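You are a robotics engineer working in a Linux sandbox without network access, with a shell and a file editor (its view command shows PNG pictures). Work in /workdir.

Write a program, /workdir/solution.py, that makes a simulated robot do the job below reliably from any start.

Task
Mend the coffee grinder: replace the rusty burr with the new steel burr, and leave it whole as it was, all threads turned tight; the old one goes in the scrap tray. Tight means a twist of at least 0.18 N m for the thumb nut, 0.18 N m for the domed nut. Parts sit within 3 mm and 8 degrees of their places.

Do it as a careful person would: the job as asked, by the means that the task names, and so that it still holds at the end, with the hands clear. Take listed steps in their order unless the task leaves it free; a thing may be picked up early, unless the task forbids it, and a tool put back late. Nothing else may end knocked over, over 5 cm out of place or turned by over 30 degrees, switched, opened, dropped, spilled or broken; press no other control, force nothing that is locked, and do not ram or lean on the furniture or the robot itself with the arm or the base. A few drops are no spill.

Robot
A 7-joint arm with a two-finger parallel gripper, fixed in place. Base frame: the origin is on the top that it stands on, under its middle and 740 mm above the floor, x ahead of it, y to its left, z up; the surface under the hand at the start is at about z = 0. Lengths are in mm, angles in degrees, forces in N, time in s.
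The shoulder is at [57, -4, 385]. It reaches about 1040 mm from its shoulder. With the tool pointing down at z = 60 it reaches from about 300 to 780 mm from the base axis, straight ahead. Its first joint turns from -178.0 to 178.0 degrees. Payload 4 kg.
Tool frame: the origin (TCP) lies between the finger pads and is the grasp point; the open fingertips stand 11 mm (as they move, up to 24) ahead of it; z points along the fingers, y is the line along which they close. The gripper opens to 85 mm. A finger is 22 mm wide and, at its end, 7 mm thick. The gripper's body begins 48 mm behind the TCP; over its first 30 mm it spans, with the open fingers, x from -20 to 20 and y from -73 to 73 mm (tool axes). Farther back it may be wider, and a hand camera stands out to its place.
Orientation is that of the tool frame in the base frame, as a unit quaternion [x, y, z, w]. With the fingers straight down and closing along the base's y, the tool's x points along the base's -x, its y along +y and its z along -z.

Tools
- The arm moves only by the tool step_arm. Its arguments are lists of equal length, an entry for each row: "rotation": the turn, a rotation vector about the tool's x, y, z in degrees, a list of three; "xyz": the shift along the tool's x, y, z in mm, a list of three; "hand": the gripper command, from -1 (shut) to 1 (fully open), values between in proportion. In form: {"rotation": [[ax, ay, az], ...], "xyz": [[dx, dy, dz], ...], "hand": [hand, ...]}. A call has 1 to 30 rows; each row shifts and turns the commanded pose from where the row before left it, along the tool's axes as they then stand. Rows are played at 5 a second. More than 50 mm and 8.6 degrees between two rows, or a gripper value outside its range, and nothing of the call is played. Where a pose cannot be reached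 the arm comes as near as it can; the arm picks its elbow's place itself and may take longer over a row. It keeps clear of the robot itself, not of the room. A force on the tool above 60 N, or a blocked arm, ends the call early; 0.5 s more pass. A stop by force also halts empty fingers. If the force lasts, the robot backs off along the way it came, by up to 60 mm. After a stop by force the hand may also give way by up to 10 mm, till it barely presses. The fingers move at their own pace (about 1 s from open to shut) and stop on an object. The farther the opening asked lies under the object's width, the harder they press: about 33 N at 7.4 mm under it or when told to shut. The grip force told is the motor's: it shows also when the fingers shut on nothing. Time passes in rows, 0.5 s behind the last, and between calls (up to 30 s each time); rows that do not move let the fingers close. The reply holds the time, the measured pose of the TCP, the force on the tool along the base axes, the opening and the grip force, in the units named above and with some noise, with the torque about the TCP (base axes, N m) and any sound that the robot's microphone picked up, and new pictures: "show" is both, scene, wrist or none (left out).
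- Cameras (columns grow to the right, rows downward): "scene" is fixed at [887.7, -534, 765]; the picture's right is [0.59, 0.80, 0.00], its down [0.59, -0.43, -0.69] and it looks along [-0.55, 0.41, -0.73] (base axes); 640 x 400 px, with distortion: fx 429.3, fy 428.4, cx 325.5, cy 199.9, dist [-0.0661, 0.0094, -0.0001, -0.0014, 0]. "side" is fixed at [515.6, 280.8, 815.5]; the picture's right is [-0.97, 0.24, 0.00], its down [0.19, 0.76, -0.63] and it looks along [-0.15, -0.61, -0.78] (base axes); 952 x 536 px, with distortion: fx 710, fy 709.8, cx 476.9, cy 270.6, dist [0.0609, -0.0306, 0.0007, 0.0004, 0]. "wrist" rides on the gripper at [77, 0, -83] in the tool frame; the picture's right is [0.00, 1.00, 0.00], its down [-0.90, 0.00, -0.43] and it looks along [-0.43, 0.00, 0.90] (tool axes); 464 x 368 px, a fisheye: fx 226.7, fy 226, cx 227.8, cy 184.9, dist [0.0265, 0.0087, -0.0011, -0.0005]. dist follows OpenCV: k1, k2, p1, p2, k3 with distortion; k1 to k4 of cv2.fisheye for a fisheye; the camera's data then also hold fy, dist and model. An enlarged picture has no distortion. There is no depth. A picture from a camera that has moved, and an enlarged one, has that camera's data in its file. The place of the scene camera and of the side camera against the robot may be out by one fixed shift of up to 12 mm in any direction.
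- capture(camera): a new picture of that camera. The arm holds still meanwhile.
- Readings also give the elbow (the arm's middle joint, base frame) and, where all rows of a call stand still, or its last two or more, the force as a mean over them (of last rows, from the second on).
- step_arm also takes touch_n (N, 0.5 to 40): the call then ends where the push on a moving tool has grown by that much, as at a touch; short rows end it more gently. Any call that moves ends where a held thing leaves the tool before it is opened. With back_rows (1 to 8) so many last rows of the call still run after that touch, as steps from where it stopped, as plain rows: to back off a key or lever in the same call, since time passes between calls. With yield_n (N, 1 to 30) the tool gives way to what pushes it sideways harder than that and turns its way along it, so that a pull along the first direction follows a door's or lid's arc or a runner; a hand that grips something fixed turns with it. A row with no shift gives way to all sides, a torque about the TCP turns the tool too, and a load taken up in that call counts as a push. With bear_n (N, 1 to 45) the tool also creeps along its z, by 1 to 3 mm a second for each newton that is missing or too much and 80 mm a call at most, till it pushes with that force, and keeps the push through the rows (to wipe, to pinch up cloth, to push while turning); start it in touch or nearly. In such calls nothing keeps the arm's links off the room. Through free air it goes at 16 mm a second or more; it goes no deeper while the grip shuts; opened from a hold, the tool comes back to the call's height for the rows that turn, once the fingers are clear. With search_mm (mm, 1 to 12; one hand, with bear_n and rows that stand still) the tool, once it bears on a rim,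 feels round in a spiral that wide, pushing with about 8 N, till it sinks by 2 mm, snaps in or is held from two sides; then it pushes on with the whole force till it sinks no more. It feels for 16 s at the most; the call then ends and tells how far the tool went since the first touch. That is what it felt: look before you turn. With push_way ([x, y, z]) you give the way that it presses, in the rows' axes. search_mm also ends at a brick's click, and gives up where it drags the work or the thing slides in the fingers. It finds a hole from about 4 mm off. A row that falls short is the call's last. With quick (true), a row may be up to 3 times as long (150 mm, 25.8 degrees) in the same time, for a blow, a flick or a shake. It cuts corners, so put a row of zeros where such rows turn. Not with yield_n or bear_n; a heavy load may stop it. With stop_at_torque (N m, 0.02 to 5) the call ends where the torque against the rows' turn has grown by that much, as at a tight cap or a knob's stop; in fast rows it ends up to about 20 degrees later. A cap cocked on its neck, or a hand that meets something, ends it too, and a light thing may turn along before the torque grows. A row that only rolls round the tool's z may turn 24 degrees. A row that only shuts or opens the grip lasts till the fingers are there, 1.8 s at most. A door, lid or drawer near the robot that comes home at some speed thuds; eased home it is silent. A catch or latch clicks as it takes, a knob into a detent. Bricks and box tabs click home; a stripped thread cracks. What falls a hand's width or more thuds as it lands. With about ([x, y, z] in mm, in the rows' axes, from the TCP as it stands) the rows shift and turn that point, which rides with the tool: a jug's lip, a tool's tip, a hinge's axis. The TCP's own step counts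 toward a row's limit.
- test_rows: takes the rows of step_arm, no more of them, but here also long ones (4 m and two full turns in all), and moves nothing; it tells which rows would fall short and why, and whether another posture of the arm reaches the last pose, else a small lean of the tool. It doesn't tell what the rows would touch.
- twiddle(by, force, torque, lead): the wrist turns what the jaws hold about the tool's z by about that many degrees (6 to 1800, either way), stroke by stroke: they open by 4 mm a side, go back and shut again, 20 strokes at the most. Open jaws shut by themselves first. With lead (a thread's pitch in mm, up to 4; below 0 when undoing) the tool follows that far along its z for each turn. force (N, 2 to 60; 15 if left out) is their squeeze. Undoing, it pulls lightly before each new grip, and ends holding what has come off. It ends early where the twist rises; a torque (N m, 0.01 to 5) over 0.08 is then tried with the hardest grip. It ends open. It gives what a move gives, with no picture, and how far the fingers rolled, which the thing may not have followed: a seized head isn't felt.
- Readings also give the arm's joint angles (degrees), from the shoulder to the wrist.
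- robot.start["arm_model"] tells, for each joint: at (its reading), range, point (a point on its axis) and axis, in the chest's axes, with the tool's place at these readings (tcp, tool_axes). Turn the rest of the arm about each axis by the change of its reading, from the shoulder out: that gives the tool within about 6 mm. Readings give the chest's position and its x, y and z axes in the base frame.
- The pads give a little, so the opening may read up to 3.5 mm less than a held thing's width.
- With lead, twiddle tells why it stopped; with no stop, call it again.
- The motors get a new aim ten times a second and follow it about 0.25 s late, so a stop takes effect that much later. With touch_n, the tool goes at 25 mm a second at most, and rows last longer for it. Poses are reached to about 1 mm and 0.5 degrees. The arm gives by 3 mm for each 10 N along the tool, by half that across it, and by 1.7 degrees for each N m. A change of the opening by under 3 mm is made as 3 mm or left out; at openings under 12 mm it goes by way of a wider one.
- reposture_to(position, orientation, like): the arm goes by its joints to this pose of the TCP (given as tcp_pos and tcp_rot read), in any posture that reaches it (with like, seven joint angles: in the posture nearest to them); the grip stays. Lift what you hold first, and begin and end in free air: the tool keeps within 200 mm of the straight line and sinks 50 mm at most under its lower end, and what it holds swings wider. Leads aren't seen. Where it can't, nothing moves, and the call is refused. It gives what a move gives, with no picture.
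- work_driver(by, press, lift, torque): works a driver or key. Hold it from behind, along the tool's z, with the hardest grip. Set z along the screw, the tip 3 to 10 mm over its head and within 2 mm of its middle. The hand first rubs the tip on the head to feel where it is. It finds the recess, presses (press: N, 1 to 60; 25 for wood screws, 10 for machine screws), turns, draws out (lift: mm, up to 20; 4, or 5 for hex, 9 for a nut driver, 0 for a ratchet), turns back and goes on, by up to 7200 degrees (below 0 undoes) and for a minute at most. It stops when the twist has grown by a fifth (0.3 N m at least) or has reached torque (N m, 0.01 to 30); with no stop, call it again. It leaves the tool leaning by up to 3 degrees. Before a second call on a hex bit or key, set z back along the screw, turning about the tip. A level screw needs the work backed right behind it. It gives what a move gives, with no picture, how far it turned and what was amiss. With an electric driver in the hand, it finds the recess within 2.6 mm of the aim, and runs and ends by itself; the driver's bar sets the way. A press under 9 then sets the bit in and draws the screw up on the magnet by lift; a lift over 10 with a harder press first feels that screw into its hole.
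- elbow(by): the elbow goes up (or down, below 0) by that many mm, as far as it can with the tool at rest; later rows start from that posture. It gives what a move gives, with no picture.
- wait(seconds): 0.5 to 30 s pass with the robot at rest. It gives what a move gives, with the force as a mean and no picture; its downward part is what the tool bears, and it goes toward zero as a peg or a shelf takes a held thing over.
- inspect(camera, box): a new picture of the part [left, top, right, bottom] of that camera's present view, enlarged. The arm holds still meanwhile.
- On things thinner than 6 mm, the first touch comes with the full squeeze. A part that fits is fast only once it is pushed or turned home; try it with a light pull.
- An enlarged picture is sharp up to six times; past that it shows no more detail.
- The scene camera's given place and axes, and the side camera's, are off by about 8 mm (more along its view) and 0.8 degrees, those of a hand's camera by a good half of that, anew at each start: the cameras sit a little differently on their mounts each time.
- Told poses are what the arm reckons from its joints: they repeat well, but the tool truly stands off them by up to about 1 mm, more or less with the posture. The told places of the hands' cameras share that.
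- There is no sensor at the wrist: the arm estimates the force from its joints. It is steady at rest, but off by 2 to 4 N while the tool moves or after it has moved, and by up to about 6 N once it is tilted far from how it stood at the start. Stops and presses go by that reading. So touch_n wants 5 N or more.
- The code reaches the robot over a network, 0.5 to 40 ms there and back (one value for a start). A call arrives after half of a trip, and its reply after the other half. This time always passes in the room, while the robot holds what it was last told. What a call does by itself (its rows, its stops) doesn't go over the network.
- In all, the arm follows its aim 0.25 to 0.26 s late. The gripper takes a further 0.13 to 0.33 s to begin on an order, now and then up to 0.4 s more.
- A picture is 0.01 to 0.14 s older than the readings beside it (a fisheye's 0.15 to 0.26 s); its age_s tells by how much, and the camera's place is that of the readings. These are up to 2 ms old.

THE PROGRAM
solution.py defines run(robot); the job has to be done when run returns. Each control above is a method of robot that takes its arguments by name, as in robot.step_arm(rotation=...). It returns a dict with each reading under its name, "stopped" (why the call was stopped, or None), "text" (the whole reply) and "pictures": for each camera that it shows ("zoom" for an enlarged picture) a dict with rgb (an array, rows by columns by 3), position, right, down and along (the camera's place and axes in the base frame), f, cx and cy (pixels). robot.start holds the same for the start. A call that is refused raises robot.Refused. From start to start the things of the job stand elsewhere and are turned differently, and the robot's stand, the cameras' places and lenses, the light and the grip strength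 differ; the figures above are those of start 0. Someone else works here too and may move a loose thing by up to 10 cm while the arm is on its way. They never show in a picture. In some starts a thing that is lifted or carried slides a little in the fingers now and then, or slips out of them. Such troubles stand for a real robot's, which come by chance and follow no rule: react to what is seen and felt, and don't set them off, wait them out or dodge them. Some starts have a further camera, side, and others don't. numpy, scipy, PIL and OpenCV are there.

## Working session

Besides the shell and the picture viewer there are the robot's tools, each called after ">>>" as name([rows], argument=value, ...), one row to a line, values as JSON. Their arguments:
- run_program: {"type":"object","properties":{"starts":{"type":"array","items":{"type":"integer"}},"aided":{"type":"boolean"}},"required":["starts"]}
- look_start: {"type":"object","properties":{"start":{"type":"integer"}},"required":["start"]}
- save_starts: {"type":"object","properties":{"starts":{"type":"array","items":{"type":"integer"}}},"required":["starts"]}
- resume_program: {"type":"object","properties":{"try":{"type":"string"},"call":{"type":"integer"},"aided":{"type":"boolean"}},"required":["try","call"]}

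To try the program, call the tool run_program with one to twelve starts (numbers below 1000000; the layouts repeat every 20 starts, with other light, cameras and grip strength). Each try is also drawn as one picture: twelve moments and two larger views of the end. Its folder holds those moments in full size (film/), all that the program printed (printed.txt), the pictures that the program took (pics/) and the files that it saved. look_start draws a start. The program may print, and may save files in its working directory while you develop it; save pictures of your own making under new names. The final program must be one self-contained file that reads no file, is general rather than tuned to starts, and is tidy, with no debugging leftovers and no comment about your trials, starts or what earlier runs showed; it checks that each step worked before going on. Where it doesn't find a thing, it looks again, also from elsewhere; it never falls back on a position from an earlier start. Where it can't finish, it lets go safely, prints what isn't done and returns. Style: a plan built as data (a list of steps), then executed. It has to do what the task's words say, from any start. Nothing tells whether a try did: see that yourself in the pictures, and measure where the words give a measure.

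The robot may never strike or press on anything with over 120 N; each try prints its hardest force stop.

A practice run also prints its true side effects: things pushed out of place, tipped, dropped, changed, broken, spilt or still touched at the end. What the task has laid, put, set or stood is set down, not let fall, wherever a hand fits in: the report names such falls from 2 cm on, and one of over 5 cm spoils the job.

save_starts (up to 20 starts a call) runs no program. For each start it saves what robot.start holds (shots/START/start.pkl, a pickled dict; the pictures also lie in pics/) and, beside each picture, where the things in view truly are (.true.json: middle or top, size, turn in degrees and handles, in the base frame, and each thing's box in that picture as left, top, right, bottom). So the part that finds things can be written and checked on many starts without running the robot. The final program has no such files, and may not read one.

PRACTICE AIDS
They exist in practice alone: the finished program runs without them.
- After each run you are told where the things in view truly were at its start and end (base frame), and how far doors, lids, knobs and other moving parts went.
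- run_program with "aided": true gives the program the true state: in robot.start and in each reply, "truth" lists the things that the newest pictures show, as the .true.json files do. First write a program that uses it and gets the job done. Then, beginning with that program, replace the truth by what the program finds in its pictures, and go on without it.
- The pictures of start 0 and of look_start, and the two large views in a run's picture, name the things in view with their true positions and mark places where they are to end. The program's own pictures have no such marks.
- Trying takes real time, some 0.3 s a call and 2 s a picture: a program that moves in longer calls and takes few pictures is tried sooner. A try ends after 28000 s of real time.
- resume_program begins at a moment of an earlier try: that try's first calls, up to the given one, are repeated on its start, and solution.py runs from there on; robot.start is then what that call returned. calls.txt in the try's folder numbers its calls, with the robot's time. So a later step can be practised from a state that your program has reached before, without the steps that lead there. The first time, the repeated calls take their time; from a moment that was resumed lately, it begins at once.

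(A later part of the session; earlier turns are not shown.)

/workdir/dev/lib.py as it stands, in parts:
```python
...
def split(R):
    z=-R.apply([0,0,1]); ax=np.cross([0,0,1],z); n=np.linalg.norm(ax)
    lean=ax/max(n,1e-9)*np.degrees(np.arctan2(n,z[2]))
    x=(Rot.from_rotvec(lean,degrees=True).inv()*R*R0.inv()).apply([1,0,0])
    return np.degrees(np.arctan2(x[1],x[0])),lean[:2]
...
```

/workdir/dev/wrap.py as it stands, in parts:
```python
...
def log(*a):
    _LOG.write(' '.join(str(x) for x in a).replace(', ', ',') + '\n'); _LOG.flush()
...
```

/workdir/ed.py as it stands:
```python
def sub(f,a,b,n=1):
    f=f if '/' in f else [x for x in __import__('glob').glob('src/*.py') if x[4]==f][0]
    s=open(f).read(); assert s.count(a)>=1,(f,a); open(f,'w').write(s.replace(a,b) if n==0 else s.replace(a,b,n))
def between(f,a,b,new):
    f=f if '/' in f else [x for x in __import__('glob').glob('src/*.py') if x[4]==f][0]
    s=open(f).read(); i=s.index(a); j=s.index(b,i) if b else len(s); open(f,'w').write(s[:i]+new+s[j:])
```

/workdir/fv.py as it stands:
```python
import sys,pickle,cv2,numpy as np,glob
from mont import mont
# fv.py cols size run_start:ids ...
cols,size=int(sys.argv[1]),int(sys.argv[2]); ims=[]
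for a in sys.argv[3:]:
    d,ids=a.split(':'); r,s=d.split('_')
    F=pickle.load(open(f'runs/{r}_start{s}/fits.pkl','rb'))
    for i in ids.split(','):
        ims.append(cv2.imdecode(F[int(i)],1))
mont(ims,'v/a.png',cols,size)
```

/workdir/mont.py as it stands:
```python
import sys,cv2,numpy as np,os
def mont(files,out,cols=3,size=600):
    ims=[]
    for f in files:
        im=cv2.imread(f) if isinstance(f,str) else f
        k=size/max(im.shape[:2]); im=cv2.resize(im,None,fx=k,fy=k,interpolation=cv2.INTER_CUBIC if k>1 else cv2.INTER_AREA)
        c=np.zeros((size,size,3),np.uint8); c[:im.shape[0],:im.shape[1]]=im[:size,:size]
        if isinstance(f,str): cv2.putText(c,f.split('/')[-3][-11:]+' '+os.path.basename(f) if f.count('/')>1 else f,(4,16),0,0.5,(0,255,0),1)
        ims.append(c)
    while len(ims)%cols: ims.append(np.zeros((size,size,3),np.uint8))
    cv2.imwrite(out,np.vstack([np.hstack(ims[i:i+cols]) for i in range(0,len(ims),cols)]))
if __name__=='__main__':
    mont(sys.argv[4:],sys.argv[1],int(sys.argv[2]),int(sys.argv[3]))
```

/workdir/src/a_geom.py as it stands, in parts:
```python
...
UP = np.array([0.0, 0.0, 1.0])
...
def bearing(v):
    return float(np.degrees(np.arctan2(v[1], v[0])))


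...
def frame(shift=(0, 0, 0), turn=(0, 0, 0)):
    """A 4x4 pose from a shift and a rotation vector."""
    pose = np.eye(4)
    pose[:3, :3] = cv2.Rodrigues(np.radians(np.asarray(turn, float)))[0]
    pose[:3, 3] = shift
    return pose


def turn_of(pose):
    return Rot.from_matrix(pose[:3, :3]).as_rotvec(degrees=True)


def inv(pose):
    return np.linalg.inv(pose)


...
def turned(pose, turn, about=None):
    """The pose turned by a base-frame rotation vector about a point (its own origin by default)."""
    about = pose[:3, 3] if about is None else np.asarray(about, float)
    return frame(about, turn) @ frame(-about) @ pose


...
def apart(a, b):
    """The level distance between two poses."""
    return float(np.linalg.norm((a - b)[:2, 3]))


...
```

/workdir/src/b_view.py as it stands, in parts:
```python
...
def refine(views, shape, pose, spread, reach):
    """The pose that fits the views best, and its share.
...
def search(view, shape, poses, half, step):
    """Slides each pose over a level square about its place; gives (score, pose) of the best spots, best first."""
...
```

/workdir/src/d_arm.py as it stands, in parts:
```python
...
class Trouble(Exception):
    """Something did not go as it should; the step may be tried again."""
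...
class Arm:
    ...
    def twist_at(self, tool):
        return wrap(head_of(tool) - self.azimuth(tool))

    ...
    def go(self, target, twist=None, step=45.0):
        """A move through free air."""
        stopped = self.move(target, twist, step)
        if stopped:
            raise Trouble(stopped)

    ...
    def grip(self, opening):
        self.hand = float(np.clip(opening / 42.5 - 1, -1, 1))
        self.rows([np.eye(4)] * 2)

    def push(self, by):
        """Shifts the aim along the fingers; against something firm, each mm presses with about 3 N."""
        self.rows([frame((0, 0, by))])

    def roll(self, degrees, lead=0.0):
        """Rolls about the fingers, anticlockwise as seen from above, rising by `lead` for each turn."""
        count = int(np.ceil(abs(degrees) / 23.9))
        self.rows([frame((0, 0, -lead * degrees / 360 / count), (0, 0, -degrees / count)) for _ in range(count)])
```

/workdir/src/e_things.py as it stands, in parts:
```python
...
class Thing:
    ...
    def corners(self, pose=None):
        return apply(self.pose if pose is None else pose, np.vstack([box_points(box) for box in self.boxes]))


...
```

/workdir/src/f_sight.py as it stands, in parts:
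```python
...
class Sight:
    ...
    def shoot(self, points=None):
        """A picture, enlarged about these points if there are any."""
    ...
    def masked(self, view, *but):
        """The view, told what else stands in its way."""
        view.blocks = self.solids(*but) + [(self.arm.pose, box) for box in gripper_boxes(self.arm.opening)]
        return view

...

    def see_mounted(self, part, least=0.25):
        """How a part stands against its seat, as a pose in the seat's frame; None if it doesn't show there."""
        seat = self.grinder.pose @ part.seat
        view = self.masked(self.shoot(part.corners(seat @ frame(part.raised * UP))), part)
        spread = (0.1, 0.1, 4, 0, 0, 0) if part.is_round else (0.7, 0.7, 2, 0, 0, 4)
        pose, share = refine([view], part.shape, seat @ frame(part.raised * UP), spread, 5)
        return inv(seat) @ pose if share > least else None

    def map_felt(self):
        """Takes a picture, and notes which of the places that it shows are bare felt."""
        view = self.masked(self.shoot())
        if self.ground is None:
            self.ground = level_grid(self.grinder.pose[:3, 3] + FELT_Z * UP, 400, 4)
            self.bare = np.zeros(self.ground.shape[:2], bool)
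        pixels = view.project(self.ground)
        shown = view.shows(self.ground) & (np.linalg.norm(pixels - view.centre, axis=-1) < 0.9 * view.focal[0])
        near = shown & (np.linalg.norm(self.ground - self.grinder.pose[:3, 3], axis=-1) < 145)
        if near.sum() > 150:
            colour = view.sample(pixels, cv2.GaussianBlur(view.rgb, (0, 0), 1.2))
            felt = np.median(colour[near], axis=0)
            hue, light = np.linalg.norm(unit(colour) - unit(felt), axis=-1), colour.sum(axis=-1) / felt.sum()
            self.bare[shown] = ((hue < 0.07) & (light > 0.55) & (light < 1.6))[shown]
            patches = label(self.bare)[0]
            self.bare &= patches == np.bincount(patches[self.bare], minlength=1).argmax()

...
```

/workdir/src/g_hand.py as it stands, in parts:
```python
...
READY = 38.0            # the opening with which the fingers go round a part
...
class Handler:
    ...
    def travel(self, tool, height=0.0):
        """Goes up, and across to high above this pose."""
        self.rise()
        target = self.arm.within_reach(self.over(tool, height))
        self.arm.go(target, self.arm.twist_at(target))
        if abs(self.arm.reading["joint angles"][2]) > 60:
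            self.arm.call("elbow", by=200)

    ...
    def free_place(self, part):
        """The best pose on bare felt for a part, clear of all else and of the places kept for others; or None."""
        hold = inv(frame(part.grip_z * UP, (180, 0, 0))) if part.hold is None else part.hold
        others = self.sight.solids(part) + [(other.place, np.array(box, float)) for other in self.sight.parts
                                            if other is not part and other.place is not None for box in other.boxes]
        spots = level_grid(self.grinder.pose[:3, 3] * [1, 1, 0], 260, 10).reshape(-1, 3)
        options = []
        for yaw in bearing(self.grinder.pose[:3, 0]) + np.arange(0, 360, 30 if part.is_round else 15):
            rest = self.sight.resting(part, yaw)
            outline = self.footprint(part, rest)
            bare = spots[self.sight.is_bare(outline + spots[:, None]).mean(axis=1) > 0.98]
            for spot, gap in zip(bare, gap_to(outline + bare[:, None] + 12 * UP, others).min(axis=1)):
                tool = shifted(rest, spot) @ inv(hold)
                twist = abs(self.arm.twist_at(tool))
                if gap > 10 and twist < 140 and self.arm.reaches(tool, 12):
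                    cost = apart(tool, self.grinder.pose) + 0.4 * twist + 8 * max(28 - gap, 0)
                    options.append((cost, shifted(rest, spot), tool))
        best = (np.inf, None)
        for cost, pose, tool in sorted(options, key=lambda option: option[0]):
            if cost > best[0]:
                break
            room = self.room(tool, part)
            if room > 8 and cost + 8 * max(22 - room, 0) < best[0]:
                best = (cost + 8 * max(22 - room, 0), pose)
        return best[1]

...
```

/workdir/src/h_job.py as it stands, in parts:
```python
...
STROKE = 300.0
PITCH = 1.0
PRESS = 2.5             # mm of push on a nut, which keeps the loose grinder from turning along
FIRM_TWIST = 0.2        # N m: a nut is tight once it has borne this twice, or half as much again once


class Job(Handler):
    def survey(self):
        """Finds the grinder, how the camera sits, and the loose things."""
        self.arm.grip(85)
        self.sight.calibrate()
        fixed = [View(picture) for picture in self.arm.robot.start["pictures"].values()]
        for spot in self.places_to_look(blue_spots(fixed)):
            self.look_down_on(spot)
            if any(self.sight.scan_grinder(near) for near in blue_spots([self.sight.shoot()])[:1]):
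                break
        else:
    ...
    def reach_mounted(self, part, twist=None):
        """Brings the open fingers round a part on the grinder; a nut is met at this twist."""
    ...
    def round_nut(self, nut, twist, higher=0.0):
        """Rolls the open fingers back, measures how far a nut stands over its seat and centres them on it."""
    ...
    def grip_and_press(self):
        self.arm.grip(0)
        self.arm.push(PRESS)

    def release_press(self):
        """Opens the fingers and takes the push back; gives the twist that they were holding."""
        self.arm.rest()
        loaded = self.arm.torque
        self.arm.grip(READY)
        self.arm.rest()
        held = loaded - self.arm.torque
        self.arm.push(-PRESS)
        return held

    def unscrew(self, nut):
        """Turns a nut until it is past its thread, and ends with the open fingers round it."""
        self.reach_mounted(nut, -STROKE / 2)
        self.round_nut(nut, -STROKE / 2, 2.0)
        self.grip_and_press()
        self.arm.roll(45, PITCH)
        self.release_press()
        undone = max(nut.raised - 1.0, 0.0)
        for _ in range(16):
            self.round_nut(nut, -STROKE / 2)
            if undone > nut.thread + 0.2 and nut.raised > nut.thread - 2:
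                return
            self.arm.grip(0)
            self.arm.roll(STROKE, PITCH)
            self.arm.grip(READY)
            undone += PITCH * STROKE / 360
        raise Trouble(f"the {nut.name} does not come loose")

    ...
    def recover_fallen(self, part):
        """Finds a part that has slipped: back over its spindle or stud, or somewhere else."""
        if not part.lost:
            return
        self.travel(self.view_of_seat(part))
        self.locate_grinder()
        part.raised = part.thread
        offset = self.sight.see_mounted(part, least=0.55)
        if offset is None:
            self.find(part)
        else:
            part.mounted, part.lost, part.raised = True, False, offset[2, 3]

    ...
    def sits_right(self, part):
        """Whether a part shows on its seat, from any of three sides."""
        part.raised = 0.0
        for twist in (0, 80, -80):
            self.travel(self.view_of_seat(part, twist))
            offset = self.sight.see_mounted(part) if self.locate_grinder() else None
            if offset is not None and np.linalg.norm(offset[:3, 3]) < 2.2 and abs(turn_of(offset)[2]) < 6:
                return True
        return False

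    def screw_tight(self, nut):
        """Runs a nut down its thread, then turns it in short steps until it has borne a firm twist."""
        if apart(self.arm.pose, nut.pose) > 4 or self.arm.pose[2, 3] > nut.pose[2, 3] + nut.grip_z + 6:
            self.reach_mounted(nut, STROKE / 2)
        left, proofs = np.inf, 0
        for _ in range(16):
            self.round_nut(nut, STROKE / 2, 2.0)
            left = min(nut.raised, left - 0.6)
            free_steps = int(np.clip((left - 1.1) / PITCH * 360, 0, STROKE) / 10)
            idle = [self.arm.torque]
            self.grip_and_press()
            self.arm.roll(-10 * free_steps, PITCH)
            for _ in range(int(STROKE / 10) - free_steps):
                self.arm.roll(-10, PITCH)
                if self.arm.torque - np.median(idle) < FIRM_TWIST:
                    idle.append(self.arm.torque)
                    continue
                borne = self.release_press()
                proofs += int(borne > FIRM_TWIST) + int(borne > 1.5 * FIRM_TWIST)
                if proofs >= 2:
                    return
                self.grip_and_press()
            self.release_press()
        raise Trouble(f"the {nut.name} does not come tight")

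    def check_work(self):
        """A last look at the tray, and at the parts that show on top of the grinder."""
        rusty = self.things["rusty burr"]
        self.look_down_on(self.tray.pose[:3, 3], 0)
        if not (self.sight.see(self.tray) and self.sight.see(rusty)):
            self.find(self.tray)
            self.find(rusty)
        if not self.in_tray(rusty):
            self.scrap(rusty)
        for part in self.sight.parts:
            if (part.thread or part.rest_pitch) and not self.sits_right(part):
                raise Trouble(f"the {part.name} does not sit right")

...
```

```bash
cd /workdir && python3 fv.py 3 430 016_22:115,118 016_20:142,144,146 016_21:143; grep -A14 "not on its thread" runs/016_start22/log.txt | grep "fit#" | cut -c1-150; for s in 20 21 22 23 24 25 26 27 28 29 30 31; do echo -n "$s: "; grep -E "see_mounted<round" runs/016_start$s/log.txt | sed -E 's/.* ([a-z]+)_nut v=1 q=([0-9.]+).*/\1 \2/' | awk '{if(!($1 in m)||$2<m[$1])m[$1]=$2}END{for(k in m)printf "%s %s ",k,m[k]}'; done; echo; sed -n '/== take_off first/,$p' runs/016_start26/log.txt | grep -E "^==|see_grinder" | sed -E 's/.*at=\[([^]]*)\] yaw=([-0-9.]+).*/\2/' | awk '/^==/{printf "\n%s %s %s:",$2,$3,$4; next}{printf " %s", $1}'
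```

```text
   fit#116 see_grinder<locate_grinder<reach_mounted grinder v=1 q=0.97 x=[-0.64,-0.17,-0.2,0.61] at=[654.04,25.05,0.03] yaw=45.1 tilt=0.0 
   fit#117 see_grinder<reach_mounted<unscrew grinder v=1 q=0.99 x=[0.18,0.23,-0.28,0.0] at=[654.01,25.35,-0.25] yaw=45.1 tilt=0.0 
   fit#118 see_grinder<round_nut<unscrew grinder v=1 q=0.98 x=[0.05,-0.23,0.21,0.02] at=[654.21,25.22,-0.04] yaw=45.1 tilt=0.0 
   fit#119 see_mounted<round_nut<unscrew thumb_nut v=1 q=0.72 x=[0.04,0.02,0.19] at=[610.45,-18.65,125.16] yaw=45.1 tilt=0.0 
20: thumb 0.68 domed 0.38 21: thumb 0.54 domed 0.57 22: thumb 0.22 domed 0.40 23: thumb 0.66 domed 0.41 24: thumb 0.71 domed 0.39 25: thumb 0.43 domed 0.48 26: thumb 0.67 domed 0.47 27: thumb 0.68 domed 0.46 28: thumb 0.66 domed 0.40 29: thumb 0.66 domed 0.43 30: thumb 0.69 domed 0.48 31: thumb 0.69 domed 0.45 

take_off first thumb: 219 0.8 222 0.8 225 0.8 237 0.8 245 0.6 254 0.4 263 0.2 271 0.2 283 0.1 290 0.1 298 -0.1 306 -0.2 318 -0.3
take_off first thumb: 327 -0.3 333 -0.3 336 -0.3 339 -0.3 355 -0.3 363 -0.1 371 0.4 380 0.9
take_off second thumb: 406 1.0 409 1.0 412 1.0 426 1.0 437 1.7 445 1.8 454 2.4 462 2.8 470 3.6 480 4.2 488 4.9 497 4.9 505 5.0
take_off bridge call: 529 5.0 532 5.0 535 5.1
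scrap rusty burr: 560 5.0 563 5.0 566 5.0
put_on new burr: 602 5.0 5.0 5.0 621 5.0
put_on bridge call: 644 5.0 5.0 5.0 661 5.0
put_on first thumb: 681 5.1 5.1 5.1 702 5.1 715 5.1 730 5.1 744 5.1 755 5.0 766 5.1 778 5.1 822 5.0 845 5.0
put_on second thumb: 869 5.0 5.0 5.0 886 4.9 899 4.9 912 4.9 923 4.9 934 4.9 949 4.9 963 4.9 1001 4.9 1027 5.0
put_on crank call: 1045 5.0 5.0 5.0 1064 5.0
put_on domed nut: 1084 5.0 5.0 5.0 1105 5.0 1121 5.0 1136 4.9 1147 4.9 1158 4.9 1170 4.9 1188 5.0 1234 4.9 1275 5.0
check_work call 1277: 1283 5.0 1287 5.0 1291 5.0 1295 4.9
hands_clear call 1297:
```

View /workdir/v/a.png

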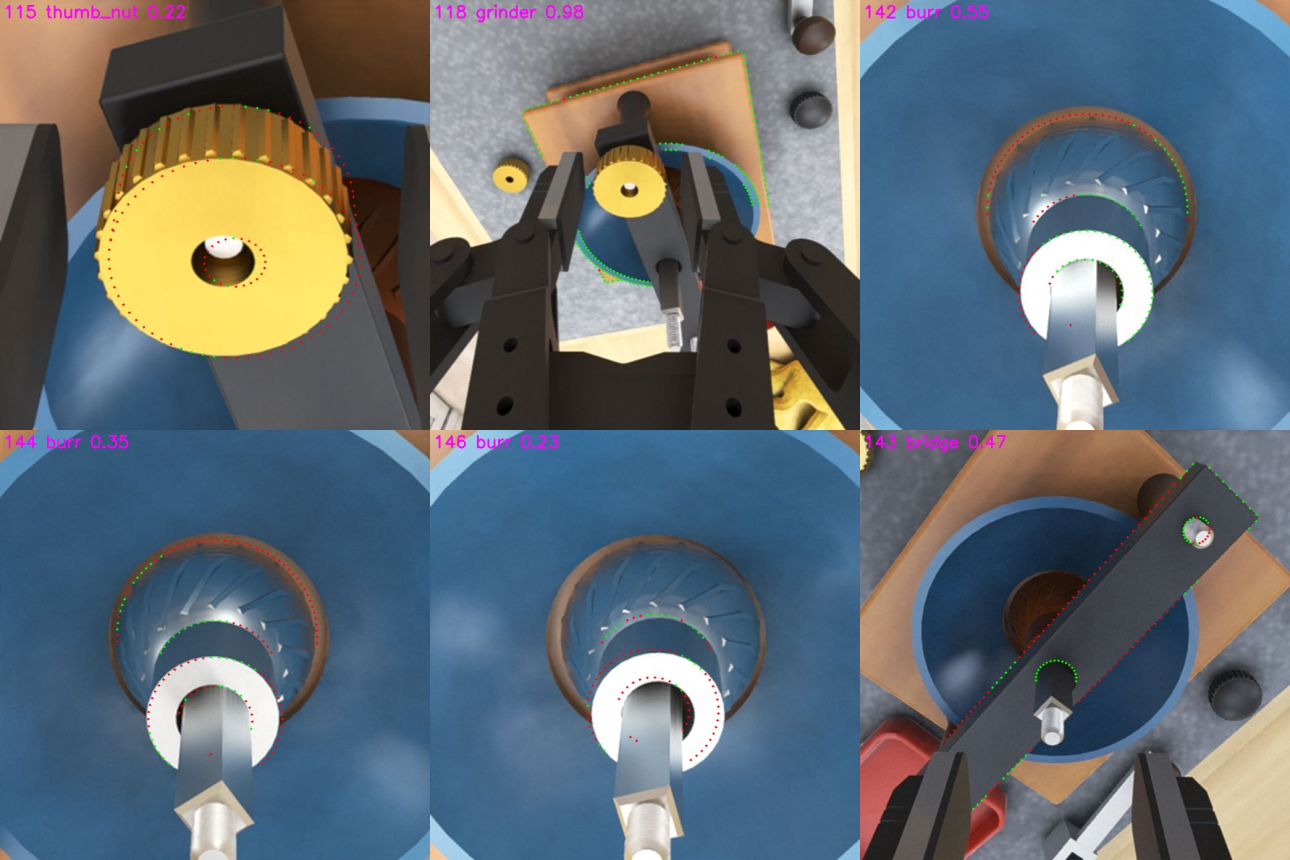

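```bash
cd /workdir && cat > /tmp/p4.py <<'EOF'
from ed import *
between('h','FIRM_TWIST','\n\nclass Job','''FIRM_TWIST = 0.3        # N m, well over the 0.18 that is asked
''')
between('h','    def release_press','    def unscrew','''    def release_press(self):
        self.arm.grip(READY)
        self.arm.push(-PRESS)

''')
between('h','    def screw_tight','    def check_work','''    def screw_tight(self, nut):
        """Runs a nut down its thread, and turns the last of it in short steps until it is tight."""
        if apart(self.arm.pose, nut.pose) > 4 or self.arm.pose[2, 3] > nut.pose[2, 3] + nut.grip_z + 6:
            self.reach_mounted(nut, STROKE / 2)
        left, twists = np.inf, []
        for _ in range(16):
            self.round_nut(nut, STROKE / 2, 2.0)
            left = min(nut.raised, left - 0.6)
            free = np.clip((left - 1.1) / PITCH * 360, 0, STROKE)
            self.grip_and_press()
            self.arm.roll(-free, PITCH)
            twists.append(self.arm.torque)
            tight = self.turn_until_tight(STROKE - free, twists)
            self.release_press()
            if tight:
                return
        raise Trouble(f"the {nut.name} does not come tight")

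    def turn_until_tight(self, degrees, twists):
        """Whether the twist stays firm, or rises so that the nut's flats force the shut fingers apart.

        One reading of the twist is too noisy to tell; `twists` gathers them, and their median is the idle level.
        """
        narrowest = self.arm.opening
        for _ in range(int(degrees / 10)):
            self.arm.roll(-10, PITCH)
            twists.append(self.arm.torque)
            narrowest = min(narrowest, self.arm.opening)
            rise = np.array(twists[-3:]) - np.median(twists)
            if rise.mean() > FIRM_TWIST or (rise.max() > 0.6 * FIRM_TWIST and self.arm.opening > narrowest + 0.55):
                return True
        return False

''')
sub('h','least=0.55','least=0.33')
sub('h','''            if offset is not None and np.linalg.norm(offset[:3, 3]) < 2.2 and abs(turn_of(offset)[2]) < 6:
''','''            if offset is not None and np.linalg.norm(offset[:3, 3]) < 3.0 and abs(turn_of(offset)[2]) < 6:
''')
between('f','    def see_mounted','    def map_felt','''    def see_mounted(self, part, least=0.25):
        """How a part stands against its seat, as a pose in the seat's frame; None if it doesn't show there."""
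        seat = self.grinder.pose @ part.seat
        view = self.masked(self.shoot(part.corners(seat @ frame(part.raised * UP))), part)
        if part.is_round:
            seat = turned(seat, (bearing(view.eye - seat[:3, 3]) - bearing(seat[:3, 0])) * UP)
        spread = (0.1, 0.6, 4, 0, 0, 0) if part.thread else (0.7, 0.7, 1.5, 0, 0, 0 if part.is_round else 4)
        pose, share = refine([view], part.shape, seat @ frame(part.raised * UP), spread, 5)
        return inv(seat) @ pose if share > least else None

''')
sub('g','''        self.arm.go(target, self.arm.twist_at(target))
''','''        self.arm.go(target, self.arm.twist_at(target), step=45 if self.held is None else 25)
''')
sub('g','''cost = apart(tool, self.grinder.pose) +''','''cost = apart(tool, self.grinder.pose @ part.seat) +''')
EOF
PYTHONPATH=/workdir python3 /tmp/p4.py
python3 - <<'EOF'
import re,numpy as np
res=[]
for s in (20,22,23,24,25,26,27,28,29,30,31):
    L=open(f'/workdir/runs/016_start{s}/log.txt').read()
    for sec in L.split('== ')[1:]:
        if not (sec.startswith('put_on') and 'nut' in sec[:30]): continue
        T=[];rec=[];nar=99;k=0
        for l in sec.split('\n'):
            if 'see_mounted<round_nut<screw' in l: k+=1
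            if 'grip<grip_and' in l: nar=float(re.search(r' o=(\S+)',l)[1])
            if 'roll<screw' in l:
                T.append(float(re.search(r' T=(\S+)',l)[1])); o=float(re.search(r' o=(\S+)',l)[1]); nar=min(nar,o)
                if ' n=1 ' in l: r=np.array(T[-3:])-np.median(T); rec.append((k,r.mean(),o-nar))
        if rec:
            free=[x for x in rec if x[0]<k] 
            if free: res.append((round(max(x[1] for x in free),2),round(max(x[2] for x in free),1)))
print(res)
EOF
```

```text
[(np.float64(0.07), 0.0), (np.float64(0.07), 0.0), (np.float64(0.08), 0.0), (np.float64(-0.0), 0.0), (np.float64(0.1), 0.0), (np.float64(0.11), 0.0), (np.float64(0.08), 0.0), (np.float64(0.11), 0.0), (np.float64(0.12), 0.0), (np.float64(0.08), 0.0), (np.float64(0.11), 0.0), (np.float64(0.09), 0.0), (np.float64(0.11), 0.0), (np.float64(0.12), 0.0), (np.float64(0.14), 0.0), (np.float64(0.08), 0.0), (np.float64(0.05), 0.0), (np.float64(0.12), 0.0), (np.float64(0.17), 0.0), (np.float64(0.14), 0.0), (np.float64(0.07), 0.0), (np.float64(0.07), 0.0), (np.float64(0.1), 0.0), (np.float64(0.07), 0.0), (np.float64(0.07), 0.0), (np.float64(0.13), 0.0), (np.float64(0.08), 0.0), (np.float64(0.14), 0.0), (np.float64(0.06), 0.0), (np.float64(0.07), 0.0), (np.float64(0.09), 0.0)]
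```

```bash
cd /workdir && ls && wc -l src/*.py && cat src/a_geom.py src/b_view.py
```

```text
M.pkl
M0.pkl
M2.pkl
M3.pkl
M4.pkl
build.py
data.py
dev
devv.py
ed.py
fv.py
lay.py
lg.sh
mont.py
pics
res.py
runs
sh14.py
shots
solution.py
src
start0
t1.py
t10.py
t11.py
t12.py
t13.py
t2.py
t3.py
t4.py
t5.py
t6.py
t7.py
t8.py
t9.py
tq.py
tq2.py
v
  113 src/a_geom.py
  191 src/b_view.py
  129 src/c_shapes.py
  149 src/d_arm.py
   59 src/e_things.py
  224 src/f_sight.py
  209 src/g_hand.py
  357 src/h_job.py
 1431 total
from dataclasses import dataclass
from functools import reduce
from typing import Callable

import cv2
import numpy as np
from scipy.ndimage import gaussian_filter1d, label
from scipy.spatial.transform import Rotation as Rot

# ---------------------------------------------------------------- geometry (mm, degrees)

UP = np.array([0.0, 0.0, 1.0])


def wrap(angle):
    return (angle + 180.0) % 360.0 - 180.0


def unit(v):
    v = np.asarray(v, float)
    return v / np.maximum(np.linalg.norm(v, axis=-1, keepdims=True), 1e-9)


def heading(angle):
    return np.array([np.cos(np.radians(angle)), np.sin(np.radians(angle)), 0.0])


def bearing(v):
    return float(np.degrees(np.arctan2(v[1], v[0])))


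def angle_between(a, b):
    return float(np.degrees(np.arccos(np.clip(unit(a) @ unit(b), -1.0, 1.0))))


def frame(shift=(0, 0, 0), turn=(0, 0, 0)):
    """A 4x4 pose from a shift and a rotation vector."""
    pose = np.eye(4)
    pose[:3, :3] = cv2.Rodrigues(np.radians(np.asarray(turn, float)))[0]
    pose[:3, 3] = shift
    return pose


def turn_of(pose):
    return Rot.from_matrix(pose[:3, :3]).as_rotvec(degrees=True)


def inv(pose):
    return np.linalg.inv(pose)


def apply(pose, points):
    return np.asarray(points, float) @ pose[:3, :3].T + pose[:3, 3]


def shifted(pose, by):
    return frame(by) @ pose


def turned(pose, turn, about=None):
    """The pose turned by a base-frame rotation vector about a point (its own origin by default)."""
    about = pose[:3, 3] if about is None else np.asarray(about, float)
    return frame(about, turn) @ frame(-about) @ pose


def swing(a, b):
    """The rotation vector of the shortest turn that takes direction a to direction b."""
    return unit(np.cross(a, b)) * angle_between(a, b)


def tilt_of(pose):
    return angle_between(pose[:3, 2], UP)


def pointing(position, head, lean=(0, 0, 0)):
    """A tool pose with the fingers down and the camera toward the bearing `head`, then leaned."""
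    return turned(frame(position, head * UP) @ frame(turn=(180, 0, 0)), lean)


def lean_of(tool):
    return swing(-UP, tool[:3, 2])


def head_of(tool):
    return bearing(turned(tool, -lean_of(tool))[:3, 0])


def backed(tool, by):
    return tool @ frame((0, 0, -by))


def apart(a, b):
    """The level distance between two poses."""
    return float(np.linalg.norm((a - b)[:2, 3]))


def box_points(box, gap=1e9):
    """A lattice through a box (low corner, high corner); its corners alone by default."""
    axes = [np.linspace(low, high, int((high - low) / gap) + 2) for low, high in zip(*box)]
    return np.stack(np.meshgrid(*axes), axis=-1).reshape(-1, 3)


def box_distance(points, pose, box):
    local = apply(inv(pose), points)
    beyond = np.maximum(box[0] - local, local - box[1])
    return np.linalg.norm(np.maximum(beyond, 0), axis=-1) + np.minimum(beyond.max(axis=-1), 0)


def gap_to(points, solids):
    """Each point's distance from the nearest of these (pose, box) solids; below 0 inside."""
    return np.min([box_distance(points, pose, box) for pose, box in solids], axis=0)


# ---------------------------------------------------------------- pictures and outline fitting

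class View:
    """One picture with its camera; `mount` corrects the told place of the camera."""

    def __init__(self, picture, mount=np.eye(4)):
        self.rgb = np.asarray(picture["rgb"], np.float32)
        axes = np.column_stack([picture["right"], picture["down"], picture["along"]])
        self.told = frame(picture["position"], turn_of(axes))
        self.pose = self.told @ mount
        self.focal = np.array([picture["f"], picture.get("fy", picture["f"])], float)
        self.centre = np.array([picture["cx"], picture["cy"]], float)
        self.model = picture.get("model")
        self.dist = picture.get("dist")
        self.blocks = []

    @property
    def eye(self):
        return self.pose[:3, 3]

    def project(self, points):
        local = (np.asarray(points, float) - self.eye) @ self.pose[:3, :3]
        xy = local[..., :2] / np.maximum(local[..., 2:], 1e-3)
        r = np.maximum(np.linalg.norm(xy, axis=-1, keepdims=True), 1e-9)
        if self.model == "fisheye":
            a = np.arctan(r)
            xy = xy / r * a * (1 + sum(k * a ** (2 * i + 2) for i, k in enumerate(self.dist)))
        elif self.model == "radial":
            r2 = np.minimum(r, 1.5) ** 2
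            xy = xy * (1 + self.dist[0] * r2 + self.dist[1] * r2 ** 2)
        return xy * self.focal + self.centre

    def scale(self, point):
        """Pixels to the millimetre at a point."""
        return self.focal[0] / np.linalg.norm(point - self.eye)

    def sample(self, pixels, image=None):
        image = self.rgb if image is None else image
        flat = np.clip(pixels.reshape(-1, 2), -9, 9999).astype(np.float32)
        grid = np.resize(flat, (len(flat) // 1024 + 1, 1024, 2))
        values = cv2.remap(image, grid, None, cv2.INTER_LINEAR, borderMode=cv2.BORDER_REPLICATE)
        return values.reshape(-1, *image.shape[2:])[:len(flat)].reshape(*pixels.shape[:-1], *image.shape[2:])

    def shows(self, points):
        """Which of these points lie in the picture with nothing known in front of them."""
        pixels = self.project(points)
        seen = np.all((pixels > 2) & (pixels < np.array(self.rgb.shape[1::-1]) - 3), axis=-1)
        for pose, (low, high) in self.blocks:
            start = apply(inv(pose), self.eye)
            way = apply(inv(pose), points) - start + 1e-9
            ends = (low - start) / way, (high - start) / way
            enter, leave = np.minimum(*ends).max(axis=-1), np.maximum(*ends).min(axis=-1)
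            seen &= ~((enter < leave) & (leave > 0) & (leave < 1))
        return seen


def ramp(value, low, high):
    return np.clip((value - low) / (high - low), 0.0, 1.0)


def tones(rgb):
    """Colour measures that grow inside an outline of that tone."""
    r, g, b = np.moveaxis(rgb, -1, 0)
    total = r + g + b + 30.0
    light = np.log(total) / 3
    return {"blue": (b - r) / total, "gold": (r + g - 2 * b) / total, "red": (r - g) / total,
            "light": light, "dark": -light}


class Outline:
    """Points on the visible edges of a shape, each with its tangent, outward way and tone."""

    def __init__(self, shape, view, pose):
        eye = apply(inv(pose), view.eye)
        pieces = shape(eye)
        points, along, outward = (np.vstack([piece[i] for piece in pieces]) for i in range(3))
        tone = np.concatenate([[piece[3]] * len(piece[0]) for piece in pieces])
        pixels = view.project(apply(pose, points))
        keep = view.shows(apply(pose, points))
        self.points, self.tone, self.pixels = points[keep], tone[keep], pixels[keep]
        self.view, self.in_sight = view, np.sum(keep) / max(len(keep), 1)
        self.along = unit(view.project(apply(pose, self.points + 0.05 * along[keep])) - self.pixels)
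        normal = self.along[:, ::-1] * [1, -1]
        out = view.project(apply(pose, self.points + 0.05 * outward[keep])) - self.pixels
        self.normal = normal * np.where(np.sum(normal * out, axis=1) < 0, -1, 1)[:, None]

    def edges(self, reach):
        """Edge strength (0..1) along each normal, up to `reach` pixels either way, and its exact place."""
        steps = np.arange(-reach - 4, reach + 5)
        line = self.pixels[:, None] + steps[None, :, None] * self.normal[:, None]
        colour = np.mean([self.view.sample(line + k * self.along[:, None]) for k in (-2, -1, 0, 1, 2)], axis=0)
        level = gaussian_filter1d(colour.mean(axis=2), 2.0, axis=1)
        slope = np.linalg.norm(gaussian_filter1d(colour, 0.9, axis=1, order=1), axis=2) / (level + 40.0)
        left, mid, right = slope[:, 3:-5], slope[:, 4:-4], slope[:, 5:-3]
        peak = (mid > left) & (mid >= right)
        place = steps[4:-4] + np.clip(0.5 * (right - left) / np.maximum(2 * mid - left - right, 1e-9), -0.5, 0.5)
        strength = peak * np.maximum(mid - 0.02, 0.0) / (mid + 0.05)
        for name, measure in tones(colour).items():
            rows = self.tone == name
            step = (measure[rows, 2:-6] + measure[rows, 1:-7] - measure[rows, 6:-2] - measure[rows, 7:-1]) / 2
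            strength[rows] *= ramp(step, 0.0, 0.04)
        return strength, place


def fit(scene, spread, reach, rounds=7):
    """Fits outlines to picture edges.

    scene(x) lists (view, shape, pose) for the parameters x; `spread` is their expected size about 0 and
    `reach` how many pixels off the outlines may start. Returns x and the share of the outlines that lies on edges.
    """
    spread = np.asarray(spread, float)
    x = np.zeros(len(spread))

    def offsets(outlines, values):
        return np.concatenate([np.sum((view.project(apply(pose, o.points)) - o.pixels) * o.normal, axis=1)
                               for o, (view, _, pose) in zip(outlines, scene(values))])

    for turn in range(rounds):
        outlines = [Outline(shape, view, pose) for view, shape, pose in scene(x)]
        if sum(len(o.points) for o in outlines) < 12:
            return x, 0.0
        span = int(max(reach * 0.5 ** turn, 3))
        strength, place = (np.vstack(part) for part in zip(*(o.edges(span) for o in outlines)))
        slopes = np.column_stack([offsets(outlines, x + 0.01 * step) * 100 for step in np.diag(spread)])
        move = best_move(strength, slopes, x / spread, span) if span > 4 else np.zeros(len(x))
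        rows = np.arange(len(place))
        for width in np.geomspace(max(span / 4, 1.5), max(span / 10, 0.8), 5):
            miss = place - (slopes @ move)[:, None]
            weights = strength / (1 + (miss / width) ** 2) ** 2
            best = weights.argmax(axis=1)
            weight = weights[rows, best] / max(width, 1.0) ** 2
            normal = slopes.T @ (slopes * weight[:, None]) + np.eye(len(x))
            move = np.linalg.solve(normal, slopes.T @ (weight * place[rows, best]) - x / spread)
        x = x + move * spread
    view, _, pose = scene(x)[-1]
    on_edge = np.abs(miss) < np.clip(0.25 * view.scale(pose[:3, 3]), 1.3, 2.5)
    return x, float(np.mean(np.max(ramp(strength, 0.0, 0.3) * on_edge, axis=1)))


def best_move(strength, slopes, start, span):
    """A seeded random search for the parameter step that puts most outline points on edges."""
    random = np.random.default_rng(0)
    rows = np.arange(0, len(slopes), len(slopes) // 300 + 1)
    shape = np.linalg.cholesky(np.linalg.inv(slopes.T @ slopes / len(slopes) / (span / 2.5) ** 2 + np.eye(len(start))))
    moves = np.zeros((1, len(start)))
    for size in (1.0, 0.4, 0.15):
        blur = max(span * size / 7, 0.8)
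        field = gaussian_filter1d(strength[rows], blur, axis=1, mode="constant") * blur * 2.5
        field = np.pad(np.minimum(field, 0.8), ((0, 0), (1, 1)))
        tries = moves[random.integers(len(moves), size=3000)]
        moves = np.vstack([moves, tries + random.normal(size=tries.shape) @ shape.T * size])
        at = np.clip((moves @ slopes[rows].T).round().astype(int) + span + 1, 0, 2 * span + 2)
        score = field[np.arange(len(rows)), at].mean(axis=1) - 0.005 * np.sum((moves + start) ** 2, axis=1)
        moves = moves[np.argsort(-score)[:12]]
    return moves[0]


def refine(views, shape, pose, spread, reach):
    """The pose that fits the views best, and its share.

    `spread` holds the expected shifts and turns in the pose's own axes, `reach` how many mm it may be off.
    """
    pixels = reach * max(view.scale(pose[:3, 3]) for view in views)
    x, share = fit(lambda x: [(view, shape, pose @ frame(x[:3], x[3:])) for view in views],
                   np.maximum(spread, 1e-3), np.clip(pixels, 5, 60))
    return pose @ frame(x[:3], x[3:]), share


def search(view, shape, poses, half, step):
    """Slides each pose over a level square about its place; gives (score, pose) of the best spots, best first."""
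    line = np.arange(-half, half + 0.1, step)
    shifts = np.stack(np.meshgrid(line, line, [0.0]), axis=-1).reshape(-1, 3)
    blurred = cv2.GaussianBlur(view.rgb, (0, 0), 0.7)
    found = []
    for pose in poses:
        outline = Outline(shape, view, pose)
        if outline.in_sight < 0.5:
            continue
        some = slice(None, None, len(outline.points) // 60 + 1)
        pixels = view.project(apply(pose, outline.points[some]) + shifts[:, None])
        across = outline.normal[some] * max(0.6 * step * view.scale(pose[:3, 3]), 1.5)
        inner, outer = view.sample(pixels - across, blurred), view.sample(pixels + across, blurred)
        score = ramp(np.linalg.norm(inner - outer, axis=-1) / ((inner + outer).mean(axis=-1) / 2 + 40.0), 0.1, 0.5)
        for (name, inside), outside in zip(tones(inner).items(), tones(outer).values()):
            rows = outline.tone[some] == name
            score[:, rows] *= ramp((inside - outside)[:, rows], 0.0, 0.08)
        score = score.mean(axis=1) * np.sqrt(outline.in_sight)
        found.append((float(score.max()), shifted(pose, shifts[score.argmax()])))
    return sorted(found, key=lambda item: -item[0])
```

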